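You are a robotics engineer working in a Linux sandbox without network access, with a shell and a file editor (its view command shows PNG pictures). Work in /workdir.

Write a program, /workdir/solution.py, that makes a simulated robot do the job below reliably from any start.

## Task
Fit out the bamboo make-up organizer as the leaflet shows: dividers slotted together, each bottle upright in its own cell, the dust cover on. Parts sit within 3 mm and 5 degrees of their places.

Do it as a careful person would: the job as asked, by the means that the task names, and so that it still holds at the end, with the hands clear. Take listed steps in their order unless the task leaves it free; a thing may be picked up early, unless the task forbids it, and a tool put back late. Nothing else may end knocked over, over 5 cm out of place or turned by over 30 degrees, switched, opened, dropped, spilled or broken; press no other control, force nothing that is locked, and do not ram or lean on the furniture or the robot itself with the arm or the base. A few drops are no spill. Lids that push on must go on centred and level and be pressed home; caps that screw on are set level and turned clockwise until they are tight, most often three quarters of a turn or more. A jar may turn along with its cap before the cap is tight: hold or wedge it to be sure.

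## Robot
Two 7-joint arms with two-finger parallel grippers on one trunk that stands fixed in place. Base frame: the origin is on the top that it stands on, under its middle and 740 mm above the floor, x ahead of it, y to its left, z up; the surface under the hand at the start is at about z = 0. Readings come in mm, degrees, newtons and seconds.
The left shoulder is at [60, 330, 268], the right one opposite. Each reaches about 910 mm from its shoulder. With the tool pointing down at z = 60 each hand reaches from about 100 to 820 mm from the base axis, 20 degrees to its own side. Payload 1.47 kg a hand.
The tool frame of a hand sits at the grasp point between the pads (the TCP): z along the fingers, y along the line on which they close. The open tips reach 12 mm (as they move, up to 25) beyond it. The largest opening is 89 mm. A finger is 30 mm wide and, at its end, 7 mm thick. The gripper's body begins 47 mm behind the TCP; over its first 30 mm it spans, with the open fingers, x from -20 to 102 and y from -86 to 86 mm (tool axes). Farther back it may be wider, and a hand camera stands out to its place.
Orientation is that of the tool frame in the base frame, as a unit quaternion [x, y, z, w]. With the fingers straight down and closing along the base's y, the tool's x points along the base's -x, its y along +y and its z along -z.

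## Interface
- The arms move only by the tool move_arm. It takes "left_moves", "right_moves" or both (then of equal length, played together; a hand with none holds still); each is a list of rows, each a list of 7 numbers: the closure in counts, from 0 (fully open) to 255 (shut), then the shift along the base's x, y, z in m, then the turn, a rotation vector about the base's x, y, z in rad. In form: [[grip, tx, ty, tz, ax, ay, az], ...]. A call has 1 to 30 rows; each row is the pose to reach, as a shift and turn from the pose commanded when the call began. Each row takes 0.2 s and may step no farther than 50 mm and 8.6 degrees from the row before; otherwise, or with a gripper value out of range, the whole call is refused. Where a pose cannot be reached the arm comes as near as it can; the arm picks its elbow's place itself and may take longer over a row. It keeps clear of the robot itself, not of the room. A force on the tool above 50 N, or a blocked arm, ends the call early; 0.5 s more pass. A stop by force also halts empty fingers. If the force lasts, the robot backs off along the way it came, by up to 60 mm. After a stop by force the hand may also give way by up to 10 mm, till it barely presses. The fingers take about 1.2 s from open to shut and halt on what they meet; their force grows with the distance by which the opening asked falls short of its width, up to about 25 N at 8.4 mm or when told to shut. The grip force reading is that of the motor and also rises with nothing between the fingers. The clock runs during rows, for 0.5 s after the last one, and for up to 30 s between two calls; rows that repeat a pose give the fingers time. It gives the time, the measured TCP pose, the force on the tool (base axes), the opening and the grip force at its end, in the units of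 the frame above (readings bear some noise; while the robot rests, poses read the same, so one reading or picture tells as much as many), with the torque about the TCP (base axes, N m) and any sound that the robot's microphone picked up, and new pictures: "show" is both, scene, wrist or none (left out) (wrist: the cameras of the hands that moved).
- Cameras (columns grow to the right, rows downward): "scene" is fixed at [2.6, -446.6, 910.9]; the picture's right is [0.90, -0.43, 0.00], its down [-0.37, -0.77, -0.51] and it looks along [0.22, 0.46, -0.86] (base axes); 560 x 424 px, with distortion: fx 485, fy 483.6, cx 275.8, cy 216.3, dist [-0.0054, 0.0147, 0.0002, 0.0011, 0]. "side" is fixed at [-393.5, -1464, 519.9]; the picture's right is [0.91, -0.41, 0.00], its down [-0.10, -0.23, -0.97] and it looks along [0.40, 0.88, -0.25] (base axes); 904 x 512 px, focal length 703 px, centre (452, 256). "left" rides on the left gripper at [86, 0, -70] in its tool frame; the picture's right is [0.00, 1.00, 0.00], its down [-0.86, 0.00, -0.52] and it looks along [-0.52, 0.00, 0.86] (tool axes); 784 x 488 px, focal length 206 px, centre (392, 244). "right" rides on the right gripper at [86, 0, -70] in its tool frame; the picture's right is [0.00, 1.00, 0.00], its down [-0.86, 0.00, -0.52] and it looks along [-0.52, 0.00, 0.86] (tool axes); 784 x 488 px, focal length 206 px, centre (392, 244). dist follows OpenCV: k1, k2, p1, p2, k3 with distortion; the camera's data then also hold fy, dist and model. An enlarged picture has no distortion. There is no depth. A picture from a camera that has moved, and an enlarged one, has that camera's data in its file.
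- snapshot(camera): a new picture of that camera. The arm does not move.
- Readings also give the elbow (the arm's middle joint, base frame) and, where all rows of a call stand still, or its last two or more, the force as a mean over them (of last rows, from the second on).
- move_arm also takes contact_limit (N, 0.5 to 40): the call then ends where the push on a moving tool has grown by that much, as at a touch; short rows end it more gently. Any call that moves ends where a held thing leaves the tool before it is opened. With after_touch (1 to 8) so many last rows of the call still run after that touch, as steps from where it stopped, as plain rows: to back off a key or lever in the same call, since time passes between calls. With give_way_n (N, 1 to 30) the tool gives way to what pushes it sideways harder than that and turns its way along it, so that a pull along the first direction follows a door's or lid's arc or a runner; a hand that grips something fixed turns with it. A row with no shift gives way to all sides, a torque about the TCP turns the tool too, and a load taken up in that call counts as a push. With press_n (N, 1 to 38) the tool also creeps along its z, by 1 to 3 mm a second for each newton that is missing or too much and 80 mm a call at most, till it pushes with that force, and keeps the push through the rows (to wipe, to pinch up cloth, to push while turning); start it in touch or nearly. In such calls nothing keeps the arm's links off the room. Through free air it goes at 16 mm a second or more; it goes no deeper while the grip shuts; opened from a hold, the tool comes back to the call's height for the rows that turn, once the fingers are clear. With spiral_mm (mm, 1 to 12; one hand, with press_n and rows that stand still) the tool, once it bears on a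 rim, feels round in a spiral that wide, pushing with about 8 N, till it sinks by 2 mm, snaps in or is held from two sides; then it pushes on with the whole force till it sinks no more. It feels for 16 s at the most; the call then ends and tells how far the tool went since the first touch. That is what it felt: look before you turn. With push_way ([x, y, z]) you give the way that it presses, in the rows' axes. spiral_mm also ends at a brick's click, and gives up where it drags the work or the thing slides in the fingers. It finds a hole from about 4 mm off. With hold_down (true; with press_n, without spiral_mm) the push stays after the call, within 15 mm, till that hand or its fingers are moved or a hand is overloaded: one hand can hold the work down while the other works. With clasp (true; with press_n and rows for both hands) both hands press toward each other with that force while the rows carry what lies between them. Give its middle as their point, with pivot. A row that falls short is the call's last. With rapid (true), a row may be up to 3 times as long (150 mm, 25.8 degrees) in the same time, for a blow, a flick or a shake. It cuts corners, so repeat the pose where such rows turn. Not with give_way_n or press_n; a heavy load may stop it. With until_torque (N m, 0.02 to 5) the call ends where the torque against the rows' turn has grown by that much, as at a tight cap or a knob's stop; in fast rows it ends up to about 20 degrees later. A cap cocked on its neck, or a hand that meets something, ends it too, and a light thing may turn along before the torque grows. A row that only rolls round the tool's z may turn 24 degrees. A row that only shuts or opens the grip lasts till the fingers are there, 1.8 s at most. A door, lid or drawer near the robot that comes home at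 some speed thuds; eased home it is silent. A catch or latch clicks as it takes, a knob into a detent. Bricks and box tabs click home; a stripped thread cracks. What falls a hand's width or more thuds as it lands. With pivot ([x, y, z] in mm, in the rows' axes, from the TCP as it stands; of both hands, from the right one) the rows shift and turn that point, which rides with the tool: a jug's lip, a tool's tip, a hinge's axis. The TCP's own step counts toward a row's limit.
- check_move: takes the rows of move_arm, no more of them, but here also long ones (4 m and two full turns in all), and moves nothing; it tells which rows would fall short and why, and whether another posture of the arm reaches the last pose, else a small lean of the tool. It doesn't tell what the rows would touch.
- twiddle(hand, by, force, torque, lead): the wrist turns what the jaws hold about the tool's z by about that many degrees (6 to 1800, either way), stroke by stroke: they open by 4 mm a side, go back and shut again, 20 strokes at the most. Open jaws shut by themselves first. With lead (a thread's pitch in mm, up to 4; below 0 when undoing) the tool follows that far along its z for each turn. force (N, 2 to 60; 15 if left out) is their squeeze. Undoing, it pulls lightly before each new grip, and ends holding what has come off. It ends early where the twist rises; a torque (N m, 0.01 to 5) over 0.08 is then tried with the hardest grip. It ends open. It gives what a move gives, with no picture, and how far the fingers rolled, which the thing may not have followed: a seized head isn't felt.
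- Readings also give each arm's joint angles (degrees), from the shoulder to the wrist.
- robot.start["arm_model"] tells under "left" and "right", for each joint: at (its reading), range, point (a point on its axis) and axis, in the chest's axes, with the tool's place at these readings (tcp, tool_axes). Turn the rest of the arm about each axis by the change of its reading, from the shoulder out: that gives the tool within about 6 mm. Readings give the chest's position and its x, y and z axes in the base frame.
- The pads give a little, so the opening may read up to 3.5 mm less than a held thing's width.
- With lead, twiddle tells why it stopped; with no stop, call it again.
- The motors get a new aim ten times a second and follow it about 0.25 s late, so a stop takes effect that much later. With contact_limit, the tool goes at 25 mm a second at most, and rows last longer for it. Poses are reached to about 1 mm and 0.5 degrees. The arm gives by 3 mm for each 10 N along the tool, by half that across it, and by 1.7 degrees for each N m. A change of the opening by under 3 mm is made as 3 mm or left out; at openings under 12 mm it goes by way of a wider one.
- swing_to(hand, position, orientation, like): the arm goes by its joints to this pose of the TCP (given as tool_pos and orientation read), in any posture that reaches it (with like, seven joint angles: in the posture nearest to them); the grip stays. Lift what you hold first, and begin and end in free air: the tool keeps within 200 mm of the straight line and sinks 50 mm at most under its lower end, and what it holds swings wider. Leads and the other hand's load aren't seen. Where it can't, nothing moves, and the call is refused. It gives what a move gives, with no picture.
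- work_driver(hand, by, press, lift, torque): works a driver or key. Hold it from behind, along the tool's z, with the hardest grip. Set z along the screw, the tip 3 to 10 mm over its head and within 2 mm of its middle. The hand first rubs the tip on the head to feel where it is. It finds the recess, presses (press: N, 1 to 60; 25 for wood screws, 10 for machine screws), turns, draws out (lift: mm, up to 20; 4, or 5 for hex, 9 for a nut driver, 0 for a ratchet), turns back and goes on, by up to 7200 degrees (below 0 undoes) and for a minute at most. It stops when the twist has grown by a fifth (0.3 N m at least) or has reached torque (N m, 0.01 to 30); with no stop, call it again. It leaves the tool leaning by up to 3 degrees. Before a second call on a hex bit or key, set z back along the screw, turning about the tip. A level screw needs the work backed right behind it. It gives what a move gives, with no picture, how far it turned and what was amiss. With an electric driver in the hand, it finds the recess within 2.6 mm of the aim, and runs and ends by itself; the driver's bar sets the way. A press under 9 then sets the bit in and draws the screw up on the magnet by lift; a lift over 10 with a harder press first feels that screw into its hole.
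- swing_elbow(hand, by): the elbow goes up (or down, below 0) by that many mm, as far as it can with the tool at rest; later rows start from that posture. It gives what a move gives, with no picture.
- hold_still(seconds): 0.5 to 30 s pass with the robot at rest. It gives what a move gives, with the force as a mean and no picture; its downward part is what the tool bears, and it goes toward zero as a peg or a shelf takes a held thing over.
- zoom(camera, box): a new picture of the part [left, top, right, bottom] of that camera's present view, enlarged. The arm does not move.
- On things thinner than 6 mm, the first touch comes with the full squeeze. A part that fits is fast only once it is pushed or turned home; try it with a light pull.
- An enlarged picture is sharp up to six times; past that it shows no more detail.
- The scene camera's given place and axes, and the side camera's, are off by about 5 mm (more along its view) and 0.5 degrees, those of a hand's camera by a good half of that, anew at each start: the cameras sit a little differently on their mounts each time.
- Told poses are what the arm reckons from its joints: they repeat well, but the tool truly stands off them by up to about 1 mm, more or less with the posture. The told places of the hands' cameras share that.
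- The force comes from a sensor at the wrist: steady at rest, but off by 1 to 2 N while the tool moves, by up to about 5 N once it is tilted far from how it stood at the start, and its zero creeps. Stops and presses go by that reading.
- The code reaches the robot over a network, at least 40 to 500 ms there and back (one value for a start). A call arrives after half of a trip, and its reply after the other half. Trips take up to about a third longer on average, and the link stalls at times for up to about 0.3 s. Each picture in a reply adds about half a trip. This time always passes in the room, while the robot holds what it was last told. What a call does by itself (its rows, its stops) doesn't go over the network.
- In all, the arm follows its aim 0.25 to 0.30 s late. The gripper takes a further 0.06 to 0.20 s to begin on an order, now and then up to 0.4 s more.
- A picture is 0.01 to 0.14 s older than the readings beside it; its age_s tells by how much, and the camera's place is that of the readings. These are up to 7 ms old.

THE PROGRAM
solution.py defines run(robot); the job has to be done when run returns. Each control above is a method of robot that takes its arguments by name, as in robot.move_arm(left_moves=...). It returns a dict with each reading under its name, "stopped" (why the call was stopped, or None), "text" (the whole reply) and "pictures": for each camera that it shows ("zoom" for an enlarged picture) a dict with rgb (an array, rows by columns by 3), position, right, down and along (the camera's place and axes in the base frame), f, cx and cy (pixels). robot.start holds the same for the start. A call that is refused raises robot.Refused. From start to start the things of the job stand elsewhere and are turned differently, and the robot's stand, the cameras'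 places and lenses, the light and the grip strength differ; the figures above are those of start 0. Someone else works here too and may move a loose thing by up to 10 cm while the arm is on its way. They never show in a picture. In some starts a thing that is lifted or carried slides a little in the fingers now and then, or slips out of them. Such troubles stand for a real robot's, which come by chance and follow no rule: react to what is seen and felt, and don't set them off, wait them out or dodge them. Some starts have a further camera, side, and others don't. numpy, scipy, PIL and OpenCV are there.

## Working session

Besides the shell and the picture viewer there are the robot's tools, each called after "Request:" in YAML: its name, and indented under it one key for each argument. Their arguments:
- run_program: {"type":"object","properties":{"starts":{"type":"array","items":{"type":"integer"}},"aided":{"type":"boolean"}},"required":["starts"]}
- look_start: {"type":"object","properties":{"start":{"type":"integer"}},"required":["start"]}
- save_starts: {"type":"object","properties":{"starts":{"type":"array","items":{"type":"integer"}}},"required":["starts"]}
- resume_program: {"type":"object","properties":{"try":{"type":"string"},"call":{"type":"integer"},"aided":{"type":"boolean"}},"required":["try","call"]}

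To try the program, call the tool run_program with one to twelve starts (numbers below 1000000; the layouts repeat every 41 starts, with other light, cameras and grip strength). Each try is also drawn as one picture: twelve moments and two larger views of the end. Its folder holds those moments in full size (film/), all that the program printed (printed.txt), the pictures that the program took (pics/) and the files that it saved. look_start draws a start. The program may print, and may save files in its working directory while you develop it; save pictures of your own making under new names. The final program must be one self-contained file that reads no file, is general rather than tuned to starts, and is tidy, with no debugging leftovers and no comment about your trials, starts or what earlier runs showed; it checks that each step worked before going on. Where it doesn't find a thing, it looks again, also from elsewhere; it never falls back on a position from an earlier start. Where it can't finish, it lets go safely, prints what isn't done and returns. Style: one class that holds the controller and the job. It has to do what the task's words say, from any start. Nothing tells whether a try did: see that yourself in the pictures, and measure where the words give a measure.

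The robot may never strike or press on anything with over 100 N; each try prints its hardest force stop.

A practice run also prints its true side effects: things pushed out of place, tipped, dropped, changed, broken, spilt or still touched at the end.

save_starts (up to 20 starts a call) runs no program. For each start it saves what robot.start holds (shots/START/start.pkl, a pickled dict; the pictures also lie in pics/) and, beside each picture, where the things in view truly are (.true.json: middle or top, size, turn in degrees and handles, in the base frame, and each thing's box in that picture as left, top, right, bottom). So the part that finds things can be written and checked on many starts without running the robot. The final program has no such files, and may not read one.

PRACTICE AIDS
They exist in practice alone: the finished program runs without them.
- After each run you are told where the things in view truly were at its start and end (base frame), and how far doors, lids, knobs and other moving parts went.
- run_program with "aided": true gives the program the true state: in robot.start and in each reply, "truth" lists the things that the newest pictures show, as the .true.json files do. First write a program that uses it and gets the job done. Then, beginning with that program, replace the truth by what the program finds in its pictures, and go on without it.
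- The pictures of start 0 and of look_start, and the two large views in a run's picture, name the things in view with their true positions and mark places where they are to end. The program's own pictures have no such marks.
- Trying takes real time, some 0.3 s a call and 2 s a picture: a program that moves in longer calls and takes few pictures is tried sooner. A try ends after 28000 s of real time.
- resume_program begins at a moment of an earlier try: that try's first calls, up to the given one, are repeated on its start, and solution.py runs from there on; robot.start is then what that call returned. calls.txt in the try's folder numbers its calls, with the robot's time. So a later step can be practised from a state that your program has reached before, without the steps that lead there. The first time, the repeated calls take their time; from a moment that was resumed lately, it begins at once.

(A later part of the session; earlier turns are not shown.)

```bash
cd /workdir && cat dev/src/e_find.py
```

```text
    # ------------------------------------------------------------ finding things

    def find_leaflet(self, views):
        facing = [level(*(620 * unit(angle))[:2], angle - 90 + yaw)
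                  for angle in (-30, -10, 10, 30) for yaw in range(-60, 61, 5)]
        score, pose = max((search(SHEET, [pose @ spin('z', yaw) for yaw in (-2, 0, 2)], views, [], disc(18, 6), 6)[0]
                           for _, pose in search(SHEET, facing, views, [], disc(150, 15), 15)[:5]), key=first_of)
        sheet = Record(shape=SHEET, pose=pose)
        fit(sheet, views, [], (20, 20, 0, 0, 0, 5), 8)
        self.leaflet.pose = sheet.pose if score > 0.6 else None
        return score > 0.6

    def survey(self):
        """Pictures of the whole work area from above."""
        views = []
        for hand in self.hands:
            for x, y, heading in ((330, 330, 0), (270, 300, 90), (240, 0, -90), (200, 130, -140)):
                tool = frame((x, y * hand.side, 320)) @ pointing_down(heading * hand.side)
                if self.is_free(tool) and self.travel(hand, tool, OPEN):
                    views.append(self.look(hand))
        return views

    @staticmethod
    def match(form, guesses, views, others, span, step):
        """The best of the poses guessed for a thing that rests on something level, as (rating, pose)."""
        views = best_views(views, carry(guesses[0], form.middle), others) or views[-1:]
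        return best_fit(form, guesses, views, others, disc(span, step), step, ON_TABLE)

    def spot(self, form, guesses, views, others, span, step):
        """The best match of a shape among groups of guessed poses, as (rating, pose)."""
        return best_apart(form, [self.match(form, group, views, others, span, step) for group in guesses], others)

    def at_patches(self, paint, height, radius, stances, views, others):
        """For each of the likeliest patches of a paint, the poses of a thing there in all of the stances."""
        return [[level(*place) @ stance for stance in stances]
                for place in colour_spots(paint, height, radius, views, others, self.table, 5 if radius < 30 else 2)]

    def contents(self):
        return [part for part in self.parts if part.pose is not None and lies_over(self.tray, part.pose[:3, 3])
                and not any(hand.load is part for hand in self.hands)]

    def move_tray(self, pose):
        for part in self.contents():
            part.pose = pose @ inv(self.tray.pose) @ part.pose
        self.tray.pose = pose

    def find_tray(self, views):
        """Finds the tray; if it was seen before, it is taken to have turned by less than a right angle."""
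        others = self.things(self.tray, *self.contents())
        guesses = self.at_patches('wood', 30, 70, [spin('z', yaw) for yaw in range(0, 180, 6)], views, others)
        score, pose = self.spot(TRAY, guesses, views, others, 30, 5)
        if score < FOUND:
            return False
        if self.tray.pose is not None and abs(wrap(yaw_of(pose) - yaw_of(self.tray.pose))) > 90:
            pose = pose @ spin('z', 180)
        self.move_tray(pose)
        return True

    def calibrate(self, hand, earlier):
        """Learns how the camera sits on the hand by looking at the tray from all round; gives those views."""
        views, others = [], self.things(self.tray)
        for height, rolls in ((215, (-115, -95, -75)), (160, (-40, -20, -60)), (215, (40, 60, 20)),
                              (160, (115, 95, 75))):
            if self.look_down_at(hand, self.tray.pose[:2, 3], height, rolls):
                views.append(self.look(hand, self.tray))
        far = best_views([view for view in earlier if view.mount is hand.mount], self.tray.pose[:3, 3], others)
        if len(views) >= 3:
            share = fit_mount(self.tray, views + far, others, hand.mount)
            self.say('calibrate', hand.name, len(views), len(far), share, untwist(hand.mount.pose))
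            if share > 0.85:
                return views
        hand.mount.pose = np.eye(4)
        return None

    def racked(self):
        return [part for part in self.parts if part.rack_row is not None]

    def put_at(self, part, pose):
        """Notes where a part is; for a racked one the pose is its holder's."""
        if part.rack_row is None:
            part.pose = pose
            return
        self.holder.pose = pose
        for divider in self.racked():
            divider.pose = pose @ frame((0, divider.rack_row, FLOOR))

    def of_kind(self, kind):
        return [part for part in self.parts if part.kind == kind]

    def landed(self, pose):
        """The pose, given as on the table, raised onto the tray or the holder if it lies over one."""
        place = pose[:3, 3]
        if lies_over(self.tray, place):
            return raised(pose, FLOOR if stands(pose) else RIM)
        return raised(pose, (FLOOR if stands(pose) else RACK_POSTS) * lies_over(self.holder, place))

    def spot_on_tray(self, part, views, others):
        """The best match of a bottle that has fallen onto the tray, where it may rest at any slant."""
        form, tray, middle = part.shape, self.tray.pose, frame(part.shape.middle)
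        guesses = [tray @ level(0, 0, yaw, z) for yaw in range(0, part.period or 1, 30) for z in (FLOOR, RIM)]
        guesses += [tray @ frame((0, 0, 52)) @ spin('ZYZ', turn) @ inv(middle)
                    for turn in block(range(0, 360, 30), (30, 58, 88), range(0, part.period or 1, 90))]
        rough = search(form, guesses, views, others, block(range(-78, 79, 6), range(-90, 91, 6), [0]) @ tray[:3, :3].T, 6)
        turns = block((-12, 0, 12), (-12, 0, 12), (-25, 0, 25) if part.period else [0])
        shifts = block(range(-6, 7, 3), range(-6, 7, 3), range(-12, 21, 4))
        found = [best_fit(form, [pose @ middle @ spin('XYZ', turn) @ inv(middle) for turn in turns], views, others,
                          shifts, 3, (4, 4, 4, 8, 8, 8)) for _, pose in rough[:10]]
        return best_apart(form, found, others)

    def spot_fallen(self, part, views, others):
        """The best match of a part that has moved or fallen, where it was lost or elsewhere, standing or lying.

        The table comes first. Glare may hide a lying foundation's shade, and the tray's many edges may mimic a part.
        """
        thin = part.kind == 'divider'
        stances = [np.eye(4)] + [grounded(part.shape, spin('y', 90) @ spin('z', side))
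                                 for side in {'divider': (90,), 'serum': (0,)}.get(part.kind, (0, 90))]
        guesses = [[level(*part.last_seen[:2, 3], yaw_of(part.last_seen))]]
        for stance in stances:
            turns = [spin('z', yaw) @ stance for yaw in range(0, 360, 6 if thin else 15)]
            for paint, height in [(part.paint, 20)] if stands(stance) else [(part.paint, 10), ('any', 0)]:
                guesses += self.at_patches(paint, height, 35 if thin else 18, turns, views, others)[:2]
        found = [self.spot(part.shape, [[self.landed(pose) for pose in group]], views, others,
                           *((32, 4) if thin else (27, 3))) for group in guesses]
        glare = 0.08 * (part.kind == 'foundation')
        on_table = max(((score + glare * (not stands(pose)), pose) for score, pose in found
                        if not (lies_over(self.tray, pose[:3, 3]) or lies_over(self.leaflet, pose[:3, 3], 15))),
                       key=first_of, default=(0, None))
        if on_table[0] >= FOUND:
            return on_table
        score, pose = max(found, key=first_of) if thin else self.spot_on_tray(part, views, others)
        return score - 0.15, pose

    def find(self, part, views):
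        """Looks for a part all over the views, and tells whether it is there.

        At first any foundation that is not yet accounted for will do, as their shades lie close together.
        """
        others = self.things(part)
        if part.rack_row is not None:
            middle = np.mean([p.rack_row for p in self.racked() if p.paint == part.paint])
            stances = [spin('z', yaw) @ frame((0, -middle, 0)) for yaw in range(0, 360, 6)]
            guesses = self.at_patches(part.paint, 30, 45, stances, views, others)
            score, pose = self.spot(rack_shape(self.racked()), guesses, views, others, 35, 5)
        elif part.kind == 'cover':
            guesses = self.at_patches('wood', 104, 12, [np.eye(4)], views, others)
            score, pose = self.spot(KNOB, [[self.landed(pose)] for pose, in guesses], views, others, 12, 2)
            _, pose = self.match(COVER, [pose @ spin('z', yaw) for yaw in range(0, 180, 2)], views, others, 2, 2)
        elif part.last_seen is not None:
            score, pose = self.spot_fallen(part, views, others)
        else:
            stances = [spin('z', yaw) for yaw in range(0, part.period or 1, 20)]
            alike = self.of_kind(part.kind) if part.kind == 'foundation' else [part]
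            score, pose = max((self.spot(like.shape, self.at_patches(like.paint, 25, 18, stances, views, others),
                                         views, others, 12, 3) for like in alike), key=first_of)
        self.say('find', part.name, score, untwist(pose))
        if score >= FOUND:
            self.put_at(part, pose)
        return score >= FOUND

    def look_around(self, seek, last_seen=None):
        """Takes ever more pictures, first near the pose last seen, till `seek` finds what it wants in them."""
        views, place = [], np.zeros(2) if last_seen is None else last_seen[:2, 3]
        hands = self.hands_for(place)
        stops = [(hand, place, 260, rolls) for hand in hands if last_seen is not None
                 for rolls in ((0, 40, -40, 80), (90, -90, 110, -110))]
        stops += [(hand, np.array([x, y * hand.side]), 300, (0, 60, -60, 110, -110))
                  for hand in hands for x, y in itertools.product((60, 260, 460), (130, 420))]
        for stop in stops:
            if self.look_down_at(*stop):
                views.append(self.look(stop[0]))
                if seek(views[-2:]):
                    return True
        return seek(views)

    def lose(self, part):
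        """Forgets where a part is, and with a racked one where its rack is."""
        for lost in [part] if part.rack_row is None else self.racked() + [self.holder]:
            lost.last_seen, lost.pose, lost.done = lost.pose, None, False

    def locate(self, views=()):
        """Finds all the parts whose place is not known; those of clearest colour first."""
        order = sorted(self.parts, key=lambda part: part.paint in ('beige', 'brown', 'cream', 'wood'))
        for part in order if views else ():
            if part.pose is None:
                self.find(part, views)
        for part in order:
            if part.pose is None and not self.look_around(lambda more: self.find(part, more), part.last_seen):
                raise RuntimeError(f'the {part.name} was not found')

    def close_views(self, body, asides, height):
        """Views of a thing from over points that lie so far to its side, where a hand can get there."""
        views = []
        for aside in asides:
            place = carry(body.pose, body.shape.middle)[:2] + aside * unit(yaw_of(body.pose) + 90)[:2]
            for hand in self.hands_for(place):
                if self.look_down_at(hand, place, height, (0, 50, -50, 100, -100)):
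                    views.append(self.look(hand, body))
                    break
        return views

    def spot_divider(self, part, views, others):
        """The best match of a loose divider in views of its faces.

        It may stand or lie, askew or not, which its outline shows; its notches then show which way round it is.
        """
        middle = frame(part.shape.middle)
        start = level(*carry(part.pose, part.shape.middle)[:2], yaw_of(part.pose))
        axes, heights = start[:3, :3], range(0, 40 if lies_over(self.tray, start[:3, 3]) else 20, 3)
        guesses = [start @ grounded(part.shape, spin('ZYX', turn))
                   for turn in block(range(-6, 7, 3), range(-12, 13, 4), (0, 70, 90, 110))]
        shifts = block(range(-12, 13, 4), range(-18, 19, 3), heights) @ axes.T
        _, pose = best_fit(part.shape, guesses, views, others, shifts, 3, (4, 4, 4, 0, 4, 4), axes)
        flips = [np.eye(4)] + [spin(axis, 180) for axis in ('z' if stands(pose) else 'xyz')]
        shifts = block(range(-18, 19), (-1, 0, 1), (-1, 0, 1)) @ pose[:3, :3].T
        return max((best_fit(part.shape, [pose @ middle @ flip @ inv(middle)], views, others, shifts, 1,
                             (2, 2, 2, 0, 2, 2), axes) for flip in flips), key=first_of)

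    def study(self, part, surroundings, spot):
        """Measures a part that may rest askew from two sides; tells whether it is there."""
        views = self.close_views(surroundings, (85, -85), 150)
        score, pose = spot(part, views, self.things(part)) if views else (0, None)
        self.say('study', score, len(views))
        if score > FOUND:
            part.pose = pose
        return score > FOUND

    def inspect(self, part):
        """Confirms a part from close by, seeking it anew if it is not where it was."""
        for _ in range(4):
            self.locate()
            if part.kind == 'divider' and part.rack_row is None:
                there = self.study(part, part, self.spot_divider)
            elif part.kind in COLOURS and lies_over(self.tray, part.pose[:3, 3]):
                there = self.study(part, self.tray, self.spot_on_tray)
            else:
                there = any(self.recheck(part, view) for view in self.close_views(part, [0], 200))
            if there:
                return
            self.lose(part)
        raise RuntimeError(f'the {part.name} could not be seen closely')

    def paleness(self, part):
        """How pale a foundation's shade is, judged by its richest pixels, which are free of glare."""
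        self.inspect(part)
        view = self.latest_view
        points, paints = skin_in_sight(view, part, self.things(part))
        shoulder = carry(part.pose, block(range(-7, 8, 2), [*range(-15, -10), *range(11, 16)], [50]))
        points = np.vstack([points[paints == part.paint], shoulder[in_sight(view, shoulder, [], part)]])
        tone = np.array(tones(view, project(view, points)[0]))
        hue, saturation, light = np.median(tone[:, tone[1] >= np.percentile(tone[1], 60)], axis=1)
        self.say('tone', hue, saturation, light)
        return hue + (light - saturation) / 2

    def sort_foundations(self):
        """Tells the foundations apart by their order in paleness, which no colour cast upsets."""
        seen = [(self.paleness(part), part.pose) for part in self.of_kind('foundation')]
        for part, (_, pose) in zip(self.of_kind('foundation'), sorted(seen, key=first_of, reverse=True)):
            part.pose = pose

    def take_stock(self):
        """Finds everything, and calibrates both cameras on the way."""
        views = [self.view_from(hand, self.robot.start['pictures'][hand.name]) for hand in self.hands]
        while not self.find_leaflet(views):
            if len(views) > 4:
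                raise RuntimeError('the leaflet was not found, so the free room is unknown')
            for hand in self.hands:
                self.slide(hand, raised(hand.tool, 70))
                views.append(self.view_from(hand, self.robot.snapshot(camera=hand.name)['pictures'][hand.name]))
        for hand in self.hands:
            self.slide(hand, raised(hand.tool, max(320 - hand.tool[2, 3], 0)))
        views += self.survey()
        self.table = table_outline(views)
        if not (self.find_tray(views) or self.look_around(self.find_tray)):
            raise RuntimeError('the tray was not found')
        for hand in self.hands[::-1]:
            close = self.calibrate(hand, views) or (self.look_around(self.find_tray, self.tray.pose)
                                                    and self.calibrate(hand, []))
            if not close:
                raise RuntimeError(f'the {hand.name} camera could not be calibrated')
            views += close
        ways = [self.tray.pose, self.tray.pose @ spin('z', 180)]
        self.tray.pose = max(ways, key=lambda pose: rating(Record(shape=RIBS, pose=pose), close, [self.tray]))
        self.locate(views)
        self.sort_foundations()

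    def recheck_tray(self, hand):
        """Refines the tray's pose from a close view; tells whether it is still there."""
        view, others = self.look(hand, self.tray, margin=8), self.things(self.tray)
        score, pose = self.match(TRAY, [self.tray.pose], [view], others, 3, 1.5)
        seen = Record(shape=TRAY, pose=pose)
        share = fit(seen, [view], others, ON_TABLE, 1)
        self.say('tray', score, share, untwist(inv(self.tray.pose) @ seen.pose)[[0, 1, 5]])
        if share > 0.65:
            self.move_tray(seen.pose)
        return share > 0.65

    def recheck(self, part, view):
        """Refines the pose of a part at rest from a close view; tells whether it is still there.

        A loose divider is seen edge-on here, which does not show where it is along its length.
        """
        if part.rack_row is not None:
            form, body, others = rack_shape(self.racked()), self.holder, self.things(self.holder, *self.racked())
        else:
            form, body, others = part.shape, part, self.things(part)
        yaws = {'cover': range(-6, 7, 2), 'divider': (-3, 0, 3)}.get(part.kind, (-12, 0, 12))
        guesses = [frame(body.pose[:3, 3], (spin('z', yaw) @ body.pose)[:3, :3]) for yaw in yaws]
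        if part.kind == 'divider' and body is part:
            axes = spin('z', yaw_of(part.pose))[:3, :3]
            score, pose = best_fit(form, guesses, [view], others, block([0], range(-3, 4), [0]) @ axes.T, 1,
                                   (0, 2, 0, 0, 0, 2), axes)
        else:
            score, pose = self.match(form, guesses, [view], others, 9, 1.5)
            if score < FOUND:
                score, pose = max((score + 0.1, pose), self.match(form, guesses, [view], others, 45, 3), key=first_of)
        if part.kind in ('foundation', 'lacquer') and stands(pose):
            askew = self.match(form, [pose @ spin('z', yaw) for yaw in range(30, 151, 15)], [view], others, 3, 1.5)
            score, pose = askew if askew[0] > score + 0.03 else (score, pose)
        self.say('recheck', part.name, score, untwist(inv(body.pose) @ pose)[[0, 1, 5]])
        if score >= 0.45:
            self.put_at(part, pose)
        return score >= 0.45
```

```bash
cd /workdir && wc dev/src/f_job.py && head -c 29000 dev/src/f_job.py
```

```text
  413  2496 22244 dev/src/f_job.py
    # ------------------------------------------------------------ planning a transfer

    def pinches(self, part):
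        """The ways to pinch a part, as (cost, tool pose in the part's frame, width between the fingers).

        A divider that lies is taken by its edges. A bottle that lies may also be taken by its body: at a slant
        that lets the hand stand it up, or from above.
        """
        thin = part.kind == 'divider'
        if thin and not stands(part.pose):
            face_up = frame(part.shape.middle) @ spin('x', -90 * np.sign(part.pose[2, 1]))
            for spot, heading in itertools.product((-45, 45), (0, 180)):
                yield 0, face_up @ frame((spot, 0, tip_reach(30) - 1.3)) @ pointing_down(heading), 30
            return
        for spot, heading, tilt in itertools.product(part.spots, range(0, 360, 180 if thin else 15),
                                                     (0, -12, 12, -22, 22, -32, 32)):
            tips = frame((spot, 0, part.tip + 15 * abs(np.sin(np.radians(tilt)))))
            pinch = tips @ pointing_down(heading, tilt) @ frame((0, 0, -tip_reach(part.width)))
            lean = np.degrees(np.arccos(np.clip(-(part.pose @ pinch)[2, 2], -1, 1)))
            if lean < 62:
                yield lean / 10 + abs(tilt) / 10 + abs(spot) / 10, pinch, part.width
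        if abs(part.pose[2, 2]) < 0.3:
            ground = carry(part.pose, part.shape.cloud)[:, 2].min()
            ground = max(ground, RIM) if lies_over(self.tray, part.pose[:3, 3]) else ground
            ways = [(14, 180 * (tilt > 0), tilt) for tilt in (-30, -25, -35, 60, 55, 65)]
            for spot, turn, tilt in ways + list(itertools.product((22, 12, 3), (0, 180), (0, 15, -15))):
                tips = (*carry(part.pose, (0, 0, spot))[:2], ground + 3 + 15 * abs(np.sin(np.radians(tilt))))
                tool = frame(tips) @ pointing_down(bearing(part.pose[:3, 2]) + turn, tilt)
                pinch = inv(part.pose) @ tool @ frame((0, 0, -tip_reach(0)))
                yield abs(tilt) / 30 + abs(spot - 22) / 10, pinch, 2 * part.shape.box[1, abs(pinch[:2, 1]).argmax()]

    @staticmethod
    def hover(tool, part):
        """The tool, drawn back along its own axis till its tips are clear of the part and of all bottles."""
        height = 135 if part.kind == 'cover' else 105
        return tool @ frame((0, 0, -max(height + 25 - tool[2, 3], 30) / -tool[2, 2]))

    def plans(self, part, goals):
        """Ways to take a part to one of the goals, with room for the hand at both ends.

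        The easiest come first, and those like the ones that have failed come late.
        """
        queue, cloud = [], self.cloud(part)
        for hand, (cost, pinch, width) in itertools.product(self.hands, self.pinches(part)):
            take = Record(tool=part.pose @ pinch, opening=width + (13 if part.kind == 'divider' else 16), room=None)
            cost += self.strain(hand, take.tool) + 0.3 * hand.parked
            cost += sum(1 + 3 * (norm(untwist(inv(pinch) @ other.pinch)) < 40)
                        for other in part.failed if other.hand is hand)
            for goal in goals if cost < np.inf else ():
                put = Record(tool=goal @ pinch, opening=width + 9, room=None)
                total = cost + self.strain(hand, put.tool) \
                    + abs(self.roll(hand, take.tool) - self.roll(hand, put.tool)) / 200
                if total < np.inf and put.tool[2, 2] < -0.4:
                    heapq.heappush(queue, (total, len(queue), Record(hand=hand, pinch=pinch, width=width, take=take,
                                                                    put=put, goal=goal)))
        while queue:
            cost, order, plan = heapq.heappop(queue)
            if plan.put.room is None:
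                for end in (plan.take, plan.put):
                    if end.room is None:
                        way = [end.tool] + self.line(end.tool, self.hover(end.tool, part), 25)
                        end.room = min(self.room(tool, end.opening, cloud) for tool in way)
                heapq.heappush(queue, (cost + max(8 - min(plan.take.room, plan.put.room), 0) / 3, order, plan))
            elif min(plan.take.room, plan.put.room) > 2:
                yield plan

    def plan(self, part, goals):
        """The easiest way to take the part to a goal that the arm can follow from end to end, with some slack."""
        def with_slack(tool):
            return [frame(tool[:3, 3], (spin('z', yaw) @ tool)[:3, :3]) for yaw in (7, -7, 0)]

        for hand in self.hands:
            if not hand.parked:
                self.raise_elbow(hand)
        everything, cloud = self.cloud(), self.cloud(part)
        for plan in itertools.islice(self.plans(part, goals), 120):
            hand, take, put = plan.hand, plan.take.tool, plan.put.tool
            hover = self.hover(take, part)
            up, over = raised(take, CARRY_HEIGHT - part.pose[2, 3]), raised(put, max(CARRY_HEIGHT - plan.goal[2, 3], 0))
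            if not self.make_way_for(hand):
                continue
            there = next(self.routes(hand, hand.tool, hover, plan.take.opening, everything), None)
            there = there and thinned(there, 8) + with_slack(take)
            if not (there and self.in_reach(hand, there)):
                plan.take.room = 0
                continue
            back = next(self.routes(hand, up, over, plan.width, cloud, (part.shape, inv(plan.pinch))), None)
            if back and self.in_reach(hand, there + [up] + thinned(back, 12) + with_slack(put)
                                      + [self.hover(put, part)]):
                self.say('plan', part.name, hand.name, 'spot', plan.pinch[0, 3], 'tilt',
                         np.degrees(np.arcsin(take[2, 0])), 'rolls', self.roll(hand, take),
                         self.roll(hand, put), 'room', plan.take.room, plan.put.room)
                return plan
        return None

    def seats(self, part):
        return [self.tray.pose @ part.seat @ spin('z', yaw) for yaw in range(0, 360, part.period or 45)]

    def free_spots(self, part, stance):
        """Poses for the part to rest in, the same way up as in the stance, on free stretches of the table."""
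        places, stance = block(range(180, 561, 20), range(-460, 461, 20), [0]), grounded(part.shape, stance)
        size = norm(carry(stance, part.shape.corners)[:, :2], axis=1).max()
        gaps = KDTree(self.cloud(part)[:, :2]).query(places[:, :2])[0] - size
        merit = np.minimum(gaps, 80) - norm(places - self.tray.pose[:3, 3], axis=1) / 8
        merit[(gaps < 15) | ~within(self.table, places, size + 40)] = -np.inf
        spots = []
        while len(spots) < 5 and merit.max() > -np.inf:
            spots.append(places[merit.argmax()])
            merit[norm(places - spots[-1], axis=1) < 90] = -np.inf
        return [level(*spot[:2], yaw) @ stance for spot in spots for yaw in range(0, 360, 45)]

    # ------------------------------------------------------------ picking and placing

    def aim(self, hand, part, pinch):
        """Looks at a part at rest; gives how far it is, in mm or degrees, from where it was thought to be."""
        before = part.pose @ pinch
        seen = [self.holder, *self.racked()] if part.rack_row is not None else [part]
        if not self.recheck(part, self.look(hand, *seen)):
            self.lose(part)
            return np.inf
        if not part.period and stands(part.pose):
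            part.pose = frame(part.pose[:3, 3], (before @ inv(pinch))[:3, :3])
        change = untwist(inv(before) @ part.pose @ pinch)
        return max(norm(change[:3]), norm(change[3:]))

    def pick(self, part, plan):
        """Takes aim from above, looks once more between the fingers, then grips the part and lifts it."""
        hand, jaws = plan.hand, plan.take.opening
        for _ in range(3):
            if not self.travel(hand, self.hover(part.pose @ plan.pinch, part), jaws):
                return
            if not 5 < self.aim(hand, part, plan.pinch) < np.inf:
                break
        if part.pose is None or self.room(part.pose @ plan.pinch, jaws, self.cloud(part)) < 1:
            return
        take = part.pose @ plan.pinch
        if self.slide(hand, self.hover(take, part)) and self.feel(hand, take) and self.settle(hand, take, 0.6) \
                and self.aim(hand, part, plan.pinch) < 4:
            self.set_fingers(hand, 0)
            off_centre = (inv(hand.tool) @ part.pose @ plan.pinch)[:3, 3] * (1, 0, 1)
            hand.width, hand.hold = plan.width, frame(off_centre) @ inv(plan.pinch)
            self.say('grip', hand.gap, np.array(hand.joints).round())
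            if self.holds(hand):
                hand.load, part.pose, part.rack_row, part.done = part, hand.tool @ hand.hold, None, False
                self.measure_load(hand, just_gripped=True)
                part.origin = part.pose
                self.lift(hand)
                return
            if hand.gap < 1:
                part.rack_row = None
                self.lose(part)
        self.say('not gripped', self.reading['stopped'])
        self.set_fingers(hand, jaws)
        self.slide(hand, self.hover(hand.tool, part))

    def lift(self, hand):
        return self.slide(hand, raised(hand.tool, CARRY_HEIGHT - hand.load.pose[2, 3]), 20)

    def measure_load(self, hand, just_gripped=False):
        """Refines how the load sits in the fingers.

        Once lifted, a bottle is also tried for having slid or swung. A divider is seen edge-on, so that only
        shows when it is lowered.
        """
        part, view, others = hand.load, self.look(hand, hand.load, margin=8), self.things(hand.load)
        axes, thin = spin('z', heading_of(hand.tool))[:3, :3], part.kind == 'divider'
        along, freedom = ([0], (0, 0.7, 0.15, 0.3, 0.3, 0.5)) if thin else (range(-4, 5), (2, 0.7, 0.15, 0.5, 1, 4))
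        score, pose = best_fit(part.shape, [part.pose], [view], others, block(along, (-1, 0, 1), [0]) @ axes.T, 1,
                               freedom, axes)
        if not (just_gripped or thin or part.kind == 'cover'):
            swung = [hand.tool @ spin('y', angle) @ hand.hold for angle in (-10, -5, 0, 5, 10)]
            slid = best_fit(part.shape, swung, [view], others, block(range(-8, 9), [0], range(-12, 4)) @ axes.T, 1,
                            (2, 0.7, 2, 0.5, 3, 4), axes)
            self.say('  slid?', slid[0] - score, untwist(inv(hand.tool) @ slid[1] @ inv(hand.hold)))
            score, pose = max((score, pose), (slid[0] - 0.1, slid[1]), key=first_of)
        self.say('load', score, untwist(inv(hand.tool) @ pose @ inv(hand.hold)))
        if score > 0.35:
            part.pose, hand.hold = pose, inv(hand.tool) @ pose

    def ease_down(self, hand, bottom, rest):
        """Lowers the load in short steps, giving way sideways, till it comes to rest or stays stuck."""
        snags = 0
        while hand.tool[2, 3] > bottom - 3 and snags < 5:
            push = hand.force - rest
            self.trace(hand, bottom, push)
            if push[2] > 2.5 and hand.tool[2, 3] < bottom + 1.5:
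                return
            snags += push[2] > 2.5
            aside = 0.22 * push[:2] * (norm(push[:2]) > 0.7)
            step = frame((*aside.clip(-0.7, 0.7), 0.3 if push[2] > 2.5 else -1.4))
            if not self.play(hand, [step @ hand.tool] * 2):
                return

    def hook_over(self, hand, seat):
        """Gets the cover's edge over the tray: one corner first, drawn against the walls, then the rest."""
        def tool(lean, out, depth):
            corner = np.array([72.0, 84.0, 0.0])
            tipped = twist(np.r_[corner + (out, out, RIM - FLOOR - depth), -3.8 * lean, 4.4 * lean, 0])
            return self.tray.pose @ seat @ tipped @ frame(-corner) @ inv(hand.hold)

        stages = (1, 4, -5), (1, 4, 7), (1, -3, 7), (0, -3, 8), (0, -0.5, 15)
        if not (self.slide(hand, tool(1, 4, -9)) and self.slide(hand, tool(*stages[0]))):
            return False
        rest = hand.force
        for start, end in zip(stages, stages[1:]):
            for step in np.linspace(start, end, 6)[1:]:
                if not self.play(hand, [tool(*step)] * 2) or hand.force[2] - rest[2] > 3.5:
                    return False
            self.say('  hook', step, (hand.force - rest) @ (self.tray.pose @ seat)[:3, :3])
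        return True

    def release(self, hand):
        part, hand.load = hand.load, None
        self.set_fingers(hand, hand.width + 9)
        self.slide(hand, self.hover(hand.tool, part), 20)

    def set_down(self, hand, goal):
        """Carries the load to where it can rest, and lets go of it there."""
        end = goal @ inv(hand.hold)
        if self.travel(hand, raised(end, CARRY_HEIGHT - goal[2, 3])):
            rest = hand.force
            if self.feel(hand, raised(end, 14)) and self.settle(hand, raised(end, 14)):
                self.ease_down(hand, end[2, 3], rest)
            if hand.load:
                self.release(hand)

    def line_up(self, hand, seat):
        """Carries the load to just over a seat in the tray, taking aim from pictures; tells whether it got there."""
        back = 12 if hand.load.kind == 'divider' else 0
        for go, height, offset in ((self.travel, CARRY_HEIGHT, 0), (self.feel, RIM + 9, back)):
            if not (go(hand, self.tool_over(hand, seat, height, offset)) and self.recheck_tray(hand)):
                return False
            self.measure_load(hand)
            if not self.slide(hand, self.tool_over(hand, seat, height, back - offset)):
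                return False
        return True

    def tool_over(self, hand, seat, height, back=0):
        """The tool pose that has the load's foot at this height over a seat, or drawn back from it."""
        tool = raised(self.tray.pose @ seat @ inv(hand.hold), height - FLOOR)
        return frame(-back * unit(heading_of(tool))) @ tool

    def insert(self, hand, seat):
        """Lowers the load into its seat, and lets go if it went in."""
        part, rest = hand.load, hand.force
        if part.kind == 'cover':
            entered = self.hook_over(hand, seat)
        else:
            entry = self.tool_over(hand, seat, RIM + 3 if part.kind == 'divider' else FLOOR + 5)
            entered = self.feel(hand, entry) and self.settle(hand, entry)
        if entered:
            self.ease_down(hand, self.tool_over(hand, seat, FLOOR)[2, 3], rest)
        if hand.load and part.pose[2, 3] < FLOOR + (5 if part.kind == 'cover' else 12):
            self.release(hand)

    def place(self, hand, seat):
        """Tries to put the load into its seat. A divider that snags has shifted in the fingers and gets no retry."""
        for _ in range(3):
            lined_up = self.line_up(hand, seat)
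            if lined_up:
                self.insert(hand, seat)
            if hand.load:
                self.say('NOT PLACED', lined_up, self.reading['stopped'], hand.load.pose[2, 3])
                self.lift(hand)
            if not hand.load or lined_up and hand.load.kind == 'divider':
                return
            self.raise_elbow(hand)
            if not self.recheck_tray(hand):
                self.say('TRAY LOST')
                self.look_around(self.find_tray, self.tray.pose)
            if not hand.load:
                return

    def hand_over(self, giver, plan):
        """Passes a divider that is held by its edges to the other hand, which takes its faces and stands it up."""
        part, taker = giver.load, next(hand for hand in self.hands if hand is not giver)
        if not self.travel(giver, plan.goal @ inv(giver.hold)):
            return
        grasp = frame((-plan.pinch[0, 3] / 3, 0, part.tip + tip_reach(part.width)))
        pinch = min((grasp @ pointing_down(heading) for heading in (0, 180)),
                    key=lambda pinch: self.strain(taker, part.pose @ pinch))
        take, drawn_back = part.pose @ pinch, frame((0, 0, -60))
        if not self.cross(taker, take @ drawn_back, 25):
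            return
        if self.feel(taker, take) and self.settle(taker, take, 0.6):
            self.set_fingers(taker, 0)
            taker.width, taker.hold = part.width, inv(pinch)
            self.say('HANDOVER', taker.gap, giver.gap, taker.force, giver.force)
            if self.holds(taker):
                taker.load, giver.load = part, None
        empty = giver if taker.load else taker
        self.set_fingers(empty, 44)
        self.slide(empty, empty.tool @ drawn_back)
        for goal in sorted(self.free_spots(part, np.eye(4)), key=lambda goal: self.strain(taker, goal @ pinch))[:8]:
            if taker.load and self.room(goal @ pinch, 20, self.cloud(part)) > 8:
                self.set_down(taker, goal)

    def interim_plan(self, part):
        """A way to stand a part up on a free spot or to hand it over, or else to lay it where there is more room."""
        if part.kind == 'divider' and not stands(part.pose):
            goals = [frame(MEETING_PLACE) @ spin('x', lean) @ spin('z', yaw) for lean in (45, -45) for yaw in (0, 180)]
        else:
            goals = self.free_spots(part, np.eye(4))
        return self.plan(part, goals) or not stands(part.pose) and self.plan(part, self.free_spots(part, part.pose))

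    def transfer(self, part):
        """One try at bringing a part to its seat; one that lies or is hard to get at first goes to a free spot."""
        direct = stands(part.pose) and self.plan(part, self.seats(part))
        plan = direct or self.interim_plan(part)
        if not plan:
            raise RuntimeError(f'no way was found to bring the {part.name} to its place')
        hand, seat = plan.hand, inv(self.tray.pose) @ plan.goal
        self.pick(part, plan)
        if not hand.load:
            if part.pose is not None:
                self.say('NOT PICKED', part.name)
                part.failed.append(plan)
        elif direct:
            self.place(hand, seat)
        elif plan.goal[2, 3] > CARRY_HEIGHT:
            self.hand_over(hand, plan)
        else:
            self.set_down(hand, plan.goal)
        if hand.load:
            self.say('PUT BACK', part.name)
            part.failed.append(plan)
            self.set_down(hand, part.origin)
        if any(hand.load for hand in self.hands):
            raise RuntimeError(f'the {part.name} could not be carried on')

    # ------------------------------------------------------------ the job

    def seated(self, part, view):
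        """Whether the view shows the part well within its place; its pose is noted as seen."""
        seat = min(self.seats(part), key=lambda pose: norm(untwist(inv(pose) @ part.pose)[3:]))
        form, freedom = {'divider': (part.shape, (1, 0.7, 3, 1, 3, 0.5)), 'cover': (KNOB, (3, 3, 1, 0, 0, 0))}.get(
            part.kind, (part.shape, (3, 3, 1, 1, 1, 4)))
        score, pose = best_fit(form, [part.pose, seat], [view], self.things(part), disc(3, 1), 1, freedom, seat[:3, :3])
        off = untwist(inv(seat) @ pose)
        self.say('seated', score, off)
        if score > 0.42:
            part.pose = pose
        return score > 0.42 and norm(off[:3]) < 2.3 and norm(off[3:] * (1, 1, part.period > 0)) < 3.5

    def in_place(self, part):
        """Whether close views show the part in its place. A divider's height shows only from the side."""
        seat = self.seats(part)[0]
        if not stands(part.pose) or norm(part.pose[:2, 3] - seat[:2, 3]) > 12:
            return False
        hand = min(self.hands, key=lambda hand: norm(hand.tool[:3, 3] - seat[:3, 3]))
        above = raised(frame(hand.tool[:3, 3]) @ pointing_down(heading_of(hand.tool)), 15)
        sideways = (seat if part.kind == 'divider' else above)[:3, 1]
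        for aside in (80, -80, 45, -45) if part.kind == 'divider' else (0, 60, -60):
            stop = frame(aside * sideways) @ above
            if not aside or self.room(stop, hand.opening, self.cloud()) > 12 and self.travel(hand, stop):
                self.recheck_tray(hand)
                if self.seated(part, self.look(hand, part, margin=10)):
                    return True
        self.say('NOT SEATED', part.name)
        return False

    def install(self, part):
        """Brings a part to its place, with new tries till it is seen there."""
        for tries in range(MAX_TRIES + 1):
            self.locate()
            part.done = self.in_place(part)
            if part.done:
                return
            if tries == MAX_TRIES:
                raise RuntimeError(f'the {part.name} would not go into its place')
            if tries:
                self.inspect(part)
            self.transfer(part)

    def review(self, parts):
        """Makes sure that parts are still in place, and puts right those that are not."""
        for hand in self.hands_for(self.tray.pose[:3, 3]):
            if self.look_down_at(hand, self.tray.pose[:2, 3], 200, (0, 50, -50, 100, -100)):
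                self.recheck_tray(hand)
                view = self.look(hand, self.tray)
                for part in [part for part in parts if not self.seated(part, view)]:
                    self.say('REVIEW', part.name)
                    self.install(part)
                return

    def withdraw(self, hand):
        """Sets down whatever the hand still holds on what lies beneath it, and parks the hand."""
        if hand.load:
            self.feel(hand, raised(hand.tool, -carry(hand.load.pose, hand.load.shape.corners)[:, 2].min() - 2), 3)
        if hand.load:
            self.release(hand)
        if self.leaflet.pose is not None:
            self.park(hand)

    def say(self, *words):
        pass

    def run(self):
        *fittings, cover = self.parts
        try:
            self.take_stock()
            for part in fittings:
                self.install(part)
            self.review([part for part in fittings if part.kind != 'divider'])
            self.install(cover)
        except (RuntimeError, self.robot.Refused) as trouble:
            print(f'Stopped: {trouble}. Not done:', ', '.join(part.name for part in self.parts if not part.done))
        for hand in sorted(self.hands, key=lambda hand: not hand.load):
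            self.withdraw(hand)


def run(robot):
    OrganizerJob(robot).run()
```

```bash
cd /workdir && ls runs | tail -20 && for d in runs/027*; do echo == $d; grep -E "study|INJ|inject|find " $d/log.txt | awk 'NR>13' | cut -c1-130 | head -30; done | head -120
```

```text
024_start61
024_start63
024_start66
024_start68
024_start72
024_start78
025_start0
025_start42
025_start45
025_start46
025_start52
025_start60
026_start0
026_start42
026_start45
026_start46
027_start0
027_start42
027_start45
027_start46
== runs/027_start0
[ 518|c395|v71]   true study [-54.91 -43.49   7.33] yaw 89.76 tilt 52 19.22
[ 550|c409|v73] find beige foundation 0.52 [437.35  74.48  22.34 -13.48  19.67  12.72]
[ 565|c415|v75] study 0.63 2
[ 565|c415|v75]   true study [-1.7   1.24  1.07] yaw 0.78 tilt 52 50.53
[ 748|c556|v101] find red lacquer 0.56 [ 395.72    7.41   29.89    0.66   -0.05 -134.37]
[ 762|c562|v103] study 0.75 2
[ 762|c562|v103]   true study [-0.03 -0.45 -0.41] yaw -0.40 tilt 0 0.03
[ 850|c623|v116] find orange serum 0.78 [ 689.47  193.51   19.5   119.27   15.71 -119.27]
[ 861|c629|v118] find orange serum 0.22 [360.77 102.77  55.59  67.57  81.82 -56.58]
[ 874|c633|v119] find orange serum 0.22 [360.77 102.77  55.59  67.57  81.82 -56.58]
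[ 889|c637|v120] find orange serum 0.40 [412.55 111.72  78.03  58.9   70.81 -64.95]
[ 900|c640|v121] find orange serum 0.33 [466.4  130.66  59.42  63.01  77.11 -58.84]
[ 911|c643|v122] find orange serum 0.46 [400.78  18.75  43.19  53.25  52.55 -71.18]
[ 922|c646|v123] find orange serum 0.44 [399.03  17.62  41.35  49.5   54.85 -73.58]
[ 948|c654|v124] find orange serum 0.39 [422.67 -24.48  28.89 -27.24  39.17  65.8 ]
[ 964|c658|v125] find orange serum 0.25 [343.08 -20.87  19.47  -0.1   50.94  35.17]
[ 978|c662|v126] find orange serum 0.27 [401.93   5.76  37.8   29.66  46.88 -96.77]
[ 988|c665|v127] find orange serum 0.27 [401.93   5.76  37.8   29.66  46.88 -96.77]
[ 998|c668|v128] find orange serum 0.51 [399.05  13.08  42.46  40.3   49.3  -72.72]
[1011|c674|v130] study 0.68 2
[1011|c674|v130]   true study [-0.12 -0.51 -0.5 ] yaw 0.44 tilt 59 58.63
== runs/027_start42
[ 548|c397|v75]   true study [-0.4   0.7   0.06] yaw -77.50 tilt 90 90.63
[ 821|c581|v105] find red lacquer 0.56 [228.25  65.82  30.19  42.45  38.7  -85.59]
[ 838|c587|v107] study 0.64 2
[ 838|c587|v107]   true study [ 0.32 -0.67 -0.22] yaw 1.95 tilt 53 53.57
[ 959|c677|v124] find orange serum 0.66 [226.77  57.23  77.18   0.25   0.15 -90.71]
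[ 970|c683|v126] study 0.46 2
[ 970|c683|v126]   true study [ 0.07 -0.72  1.32] yaw -0.29 tilt 0 0.26
[ 978|c686|v127] find orange serum 0.66 [226.77  57.53  77.38   0.43   0.25 -91.94]
[ 990|c692|v129] study 0.46 2
[ 990|c692|v129]   true study [ 0.27 -0.68  1.12] yaw -0.06 tilt 0 0.45
[ 998|c695|v130] find orange serum 0.65 [226.83  57.41  77.08   0.38   0.19 -96.53]
[1009|c701|v132] study 0.46 2
[1009|c701|v132]   true study [ 0.25 -0.72  1.42] yaw -0.47 tilt 0 0.38
[1018|c704|v133] find orange serum 0.65 [226.77  57.41  77.5    0.39   0.24 -94.27]
[1030|c710|v135] study 0.46 2
[1030|c710|v135]   true study [ 0.2  -0.68  1.  ] yaw 0.27 tilt 0 0.41
== runs/027_start45
[ 609|c391|v71]   true study [-81.97 103.01  15.04] yaw 67.61 tilt 57 100.31
[ 642|c411|v76] study 0.56 2
[ 642|c411|v76]   true study [ 61.36 116.49 -28.81] yaw -0.92 tilt 57 3.32
[ 716|c448|v82] study 0.65 2
[ 716|c448|v82]   true study [130.08 -17.52  13.7 ] yaw -68.33 tilt 57 98.74
[ 760|c473|v87] find beige foundation 0.50 [303.24  40.29  47.55 -46.83  80.44  85.57]
[ 774|c476|v88] find beige foundation 0.62 [296.69 128.32  19.5   70.52  67.32  67.32]
[ 897|c551|v105] find red lacquer 0.63 [354.68  58.32  23.71 -65.97   1.11 157.52]
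[ 928|c562|v107] study 0.76 2
[ 928|c562|v107]   true study [ 0.58  0.59 -0.38] yaw 0.83 tilt 47 46.67
[1085|c659|v124] find orange serum 0.63 [350.86  67.31  60.59 -37.97  63.05  66.22]
[1111|c670|v126] study 0.73 2
[1111|c670|v126]   true study [-0.68  0.31 -0.91] yaw 0.04 tilt 66 66.35
[1150|c692|v130] study 0.56 2
[1150|c692|v130]   true study [-6.17 -1.88  4.59] yaw 0.47 tilt 72 44.87
[1186|c713|v134] find orange serum 0.52 [351.46  64.    64.18 -45.53  64.22  60.93]
[1198|c719|v136] study 0.71 2
[1198|c719|v136]   true study [ 0.09  0.48 -0.01] yaw -0.50 tilt 72 73.80
== runs/027_start46
[ 593|c392|v71]   true study [ 0.96 -0.17 -0.57] yaw -0.09 tilt 57 56.24
[ 802|c529|v97] find red lacquer 0.62 [ 486.25 -105.82   25.08   -2.4    -2.21  166.13]
[ 819|c535|v99] study 0.73 2
[ 819|c535|v99]   true study [-0.07  1.16 -0.12] yaw 0.43 tilt 0 0.10
[ 905|c592|v112] find orange serum 0.36 [434.21 -22.69  49.05  74.81  67.5  -73.98]
[ 915|c595|v113] find orange serum 0.61 [ 563.85 -133.27   19.5    70.18   68.7   -70.18]
```

```bash
cd /workdir && cat dev/build.py dev/debug.py dev/inj.py dev/inj3.py
```

```text
import sys,re; sys.path.insert(0,'/workdir/dev')
from load import source
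s=source()
if 'final' in sys.argv:
    import ast
    lines=s.split('\n'); drop=set()
    for n in ast.walk(ast.parse(s)):
        if isinstance(n,ast.Expr) and isinstance(n.value,ast.Call) and getattr(n.value.func,'attr','') in('say','trace'): drop|=set(range(n.lineno-1,n.end_lineno))
        if isinstance(n,ast.FunctionDef) and n.name=='say': drop|=set(range(n.lineno-1,n.end_lineno+1))
    s='\n'.join(l for i,l in enumerate(lines) if i not in drop)
    s=re.sub(r'\n{4,}','\n\n\n',s); s=re.sub(r'\n{3,}(    )',r'\n\n\1',s)
else:
    s+=open('/workdir/dev/debug.py').read()
    for extra in sys.argv[1:]: s+='\n'+open(extra).read()
compile(s,'solution.py','exec'); open('/workdir/solution.py','w').write(s); print(len(s.split('\n')),'lines')


# ================================================================ development hooks
import pickle, re, time, traceback
np.set_printoptions(precision=2, suppress=True, linewidth=200)
LOG = open('log.txt', 'w')


def true_pose(t, part):
    return level(*t['centre'][:2], t['yaw'], t['foot_top_z'][0])


def true_for(truth, part):
    word = {'divider': part.name.split()[0], 'cover': 'cover'}.get(part.kind, part.paint)
    kind = {'divider': 'divider', 'cover': 'cover'}.get(part.kind, part.kind)
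    ts = [t for t in truth or () if word in t['name'] and kind in t['name']]
    at = part.pose[:3, 3] if part.pose is not None else np.zeros(3)
    return min(ts, key=lambda t: norm(np.array(t['centre']) - at), default=None)


class Dev(OrganizerJob):
    def __init__(self, robot):
        self.log, self.truth, self.t0, self.events = [], None, time.process_time(), []
        super().__init__(robot)

    def say(self, *words):
        line = ' '.join(['[%4.0f|c%d|v%d]' % (self.reading['time_s'], sum(self.robot.calls.values()), len(self.log) - 1),
                         *['%.2f' % w if isinstance(w, float) else str(w) for w in words]])
        print(line, file=LOG, flush=True)
        if str(words[0]).isupper():
            self.events.append(line[:90])

    def view_from(self, hand, picture):
        v = super().view_from(hand, picture)
        if hasattr(self, 'parts'):
            self.log.append(dict(rgb=cv2.imencode('.jpg', v.rgb, [cv2.IMWRITE_JPEG_QUALITY, 98, cv2.IMWRITE_JPEG_SAMPLING_FACTOR, cv2.IMWRITE_JPEG_SAMPLING_FACTOR_444])[1], told=v.told, mount=hand.mount.pose.copy(), focal=v.focal, centre=v.centre,
                                 tool=v.tool, opening=v.opening, hand=hand.name, load=hand.load and hand.load.name,
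                                 time=self.reading['time_s'], truth=self.truth, poses={
                                     getattr(b, 'name', 'tray'): b.pose.copy() for b in [self.tray, *self.parts] if b.pose is not None},
                                 racked=[p.name for p in self.racked()], table=self.table,
                                 leaflet=self.leaflet.pose, holder=self.holder.pose))
        return v

    def play(self, hand, poses, **options):
        load = hand.load
        ok = super().play(hand, poses, **options)
        if not ok:
            self.say('DROP' if load and not hand.load else 'SHORT', hand.name, self.reading['stopped'], untwist(inv(poses[-1]) @ hand.tool), hand.gap, hand.force)
        sound = [l for l in self.reading['text'].split('\n') if 'ound' in l or 'thud' in l or 'heard' in l]
        if sound:
            self.say('SOUND', sound)
        return ok

    def lose(self, part):
        self.say('LOSE', part.name, part.pose[:3, 3], true_for(self.truth, part))
        super().lose(part)

    def trace(self, hand, bottom, push):
        self.steps = getattr(self, 'steps', []) + ['%.1f:%.1f,%.1f,%.1f' % (hand.tool[2, 3] - bottom, *(push[:2] @ hand.tool[:2, :2]), push[2])] * int(norm(push) > 1.3)

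    def ease_down(self, hand, bottom, rest):
        self.steps = []
        super().ease_down(hand, bottom, rest)
        left = hand.tool[2, 3] - bottom
        self.say('ease' if abs(left) < 2.5 else 'EASE', 'left %.1f' % left, ' '.join(self.steps))

    def measure_load(self, hand, just_gripped=False):
        ok = super().measure_load(hand, just_gripped)
        t = true_for(self.truth, hand.load)
        if just_gripped:
            self.hold0 = hand.hold
        if t and stands(hand.load.pose):
            off = (np.array(t['centre']) - carry(hand.load.pose, hand.load.shape.middle)) @ hand.tool[:3, :3]
            drift = (np.array(t['centre']) - carry(hand.tool @ self.hold0, hand.load.shape.middle)) @ hand.tool[:3, :3]
            if norm(drift) > 2.6 or t['tilt'] > 2:
                self.say('SLIDE', hand.load.name, drift, 'tilt', t['tilt'], 'yaw', wrap(t['yaw'] - yaw_of(hand.tool @ self.hold0), 180))
            self.say('  true load' if norm(off) < 3.5 else 'LOADOFF', off, 'yaw', wrap(t['yaw'] - yaw_of(hand.load.pose), 180), 'tilt', t['tilt'], 'gap', hand.gap)
        return ok

    def study(self, part, *more):
        ok = super().study(part, *more)
        t = true_for(self.truth, part)
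        if t:
            self.say('  true study', (np.array(t['centre']) - carry(part.pose, part.shape.middle)) @ spin('z', yaw_of(part.pose))[:3, :3], 'yaw', wrap(t['yaw'] - yaw_of(part.pose), part.period or 1), 'tilt', t['tilt'], np.degrees(np.arccos(part.pose[2, 2].clip(-1, 1))))
        return ok

    def take_stock(self):
        super().take_stock()
        self.say('stock', {getattr(b, 'name', 'tray'): (*b.pose[:2, 3].round().astype(int).tolist(), round(yaw_of(b.pose))) for b in [self.tray, *self.parts]})

    def watch(self, truth):
        old, self.truth = getattr(self, 'known', []), truth
        busy = [p for p in self.parts if p is getattr(self, 'current', None) and p.name in getattr(self, 'gripped', ())]
        for t in truth:
            same = [o for o in old if o['name'] == t['name']]
            d = min((norm(np.subtract(o['centre'], t['centre'])) for o in same), default=0)
            if d > 4 and not any(p.kind in t['name'] for p in busy) and len(same) == 1 + ('divider' in t['name'] and 'holder' not in t['name']):
                self.say('MOVED', t['name'][:14], t['centre'], 'by %.0f' % d, 'tilt', t['tilt'], 'yaw', t['yaw'], same[0]['yaw'])
        self.known = truth + [o for o in old if not any(t['name'] == o['name'] for t in truth)]

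    def pick(self, part, plan):
        self.current, self.hold0 = part, inv(plan.pinch)
        return super().pick(part, plan)

    def set_fingers(self, hand, opening):
        if opening == 0:
            self.gripped = [self.current.name]
        return super().set_fingers(hand, opening)

    def verdict(self):
        tray = [t for t in self.truth or () if t['name'] == 'bamboo organizer']
        if not tray:
            return ''
        T, bad, worst = level(*tray[0]['centre'][:2], tray[0]['yaw']), [], [0, 0]
        for part in self.parts:
            keep, part.pose = part.pose, T @ part.seat
            t = true_for(self.truth, part)
            if t is None:
                bad.append(part.name + '?')
                continue
            off = untwist(inv(part.pose) @ true_pose(t, part))
            d, a = norm(off[:3]), max(abs(wrap(off[5], part.period)) if part.period else 0, t['tilt'])
            worst = [max(worst[0], d), max(worst[1], a)]
            if d > 3 or a > 5:
                bad.append(part.name)
        return 'worst %.1f mm %.0f deg; bad: %s' % (*worst, bad if len(bad) < 4 else len(bad))


class Tap:
    def __init__(self, robot):
        self._r, self.job, self.calls, self.last = robot, None, {}, None

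    def __getattr__(self, name):
        f = getattr(self._r, name)
        if name in ('start', 'Refused'):
            return f

        def call(**kw):
            r = f(**kw)
            self.calls[name] = self.calls.get(name, 0) + 1
            if self.job is not None:
                if r.get('truth'):
                    self.job.watch(r['truth'])
                if name == 'check_move' and 'fall short' in r['text']:
                    text = re.sub(r'row [0-9, ]+ \(', '(', r['text']).replace('hand would fall short: ', '')[:105]
                    if text[:45] != self.last:
                        self.job.say('  check:', text.replace('\n', ' '))
                    self.last = text[:45]
            return r
        return call


def run(robot):
    tap = Tap(robot)
    job = tap.job = Dev(tap)
    try:
        job.run()
    except Exception:
        print(traceback.format_exc()[-600:])
    pickle.dump(job.log, open('log.pkl', 'wb'))
    job.say('end', job.verdict())
    print('\n'.join(job.events[:6]))
    print('END done', sum(p.done for p in job.parts), 'events', len(job.events), job.verdict(), 'cpu %.0f MB %d' % (time.process_time() - job.t0, __import__('resource').getrusage(0).ru_maxrss // 1024))

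class Inj(Dev):
    dropped = set()

    def lift(self, hand):
        ok, part = super().lift(hand), hand.load
        if ok and part.name not in self.dropped and WANT(part):
            self.dropped.add(part.name)
            hand.opening = hand.width + 8
            self.play(hand, [hand.tool] * 3)
            self.play(hand, [hand.tool] * 5)
            self.fresh = part
        return ok

    def find(self, part, views):
        if getattr(self, 'fresh', None) is part:
            self.fresh = None
            word = part.name.split()[0] if part.kind != 'cover' else 'cover'
            ts = [t for t in self.truth if word in t['name'] and part.kind in t['name']]
            self.say('landed', part.name, 'from', part.origin[:2, 3].round(), round(yaw_of(part.origin)), [(t['centre'], t['yaw'], t['tilt'], t['foot_top_z']) for t in ts])
        return super().find(part, views)

    def install(self, part):
        try:
            super().install(part)
        except RuntimeError as e:
            self.say('FAILED', e)
            if part.pose is None:
                part.pose = level(2000, 2000)
            for hand in self.hands:
                if hand.load:
                    self.withdraw(hand)

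    def review(self, parts):
        pass

    def watch(self, truth):
        self.truth = truth

    def say(self, *words):
        super().say(*words)
        self.events = [e for e in self.events if 'FAILED' in e or 'SHORT' in e]

Dev = Inj
WANT = lambda part: True
# a few bottles are let go once, somewhere over the tray
import random
WANT = lambda part: part.name in ('beige foundation', 'red lacquer', 'orange serum')
class Inj3(Inj):
    def lift(self, hand):
        part = hand.load
        if part.name not in self.dropped and WANT(part):
            Dev0.lift(self, hand)
            rnd = random.Random(int(self.tray.pose[0, 3]) + len(part.name))
            goal = carry(self.tray.pose, (rnd.uniform(-45, 45), rnd.uniform(-55, 55), 0))
            self.travel(hand, frame((goal - part.pose[:3, 3]) * (1, 1, 0)) @ hand.tool)
        return super().lift(hand)

    def install(self, part):
        if part.kind != 'cover' and (part.kind == 'divider' or WANT(part) or part.paint in ('cream', 'pink')):
            super().install(part)
Dev0 = Inj.__mro__[1]
Dev = Inj3
```

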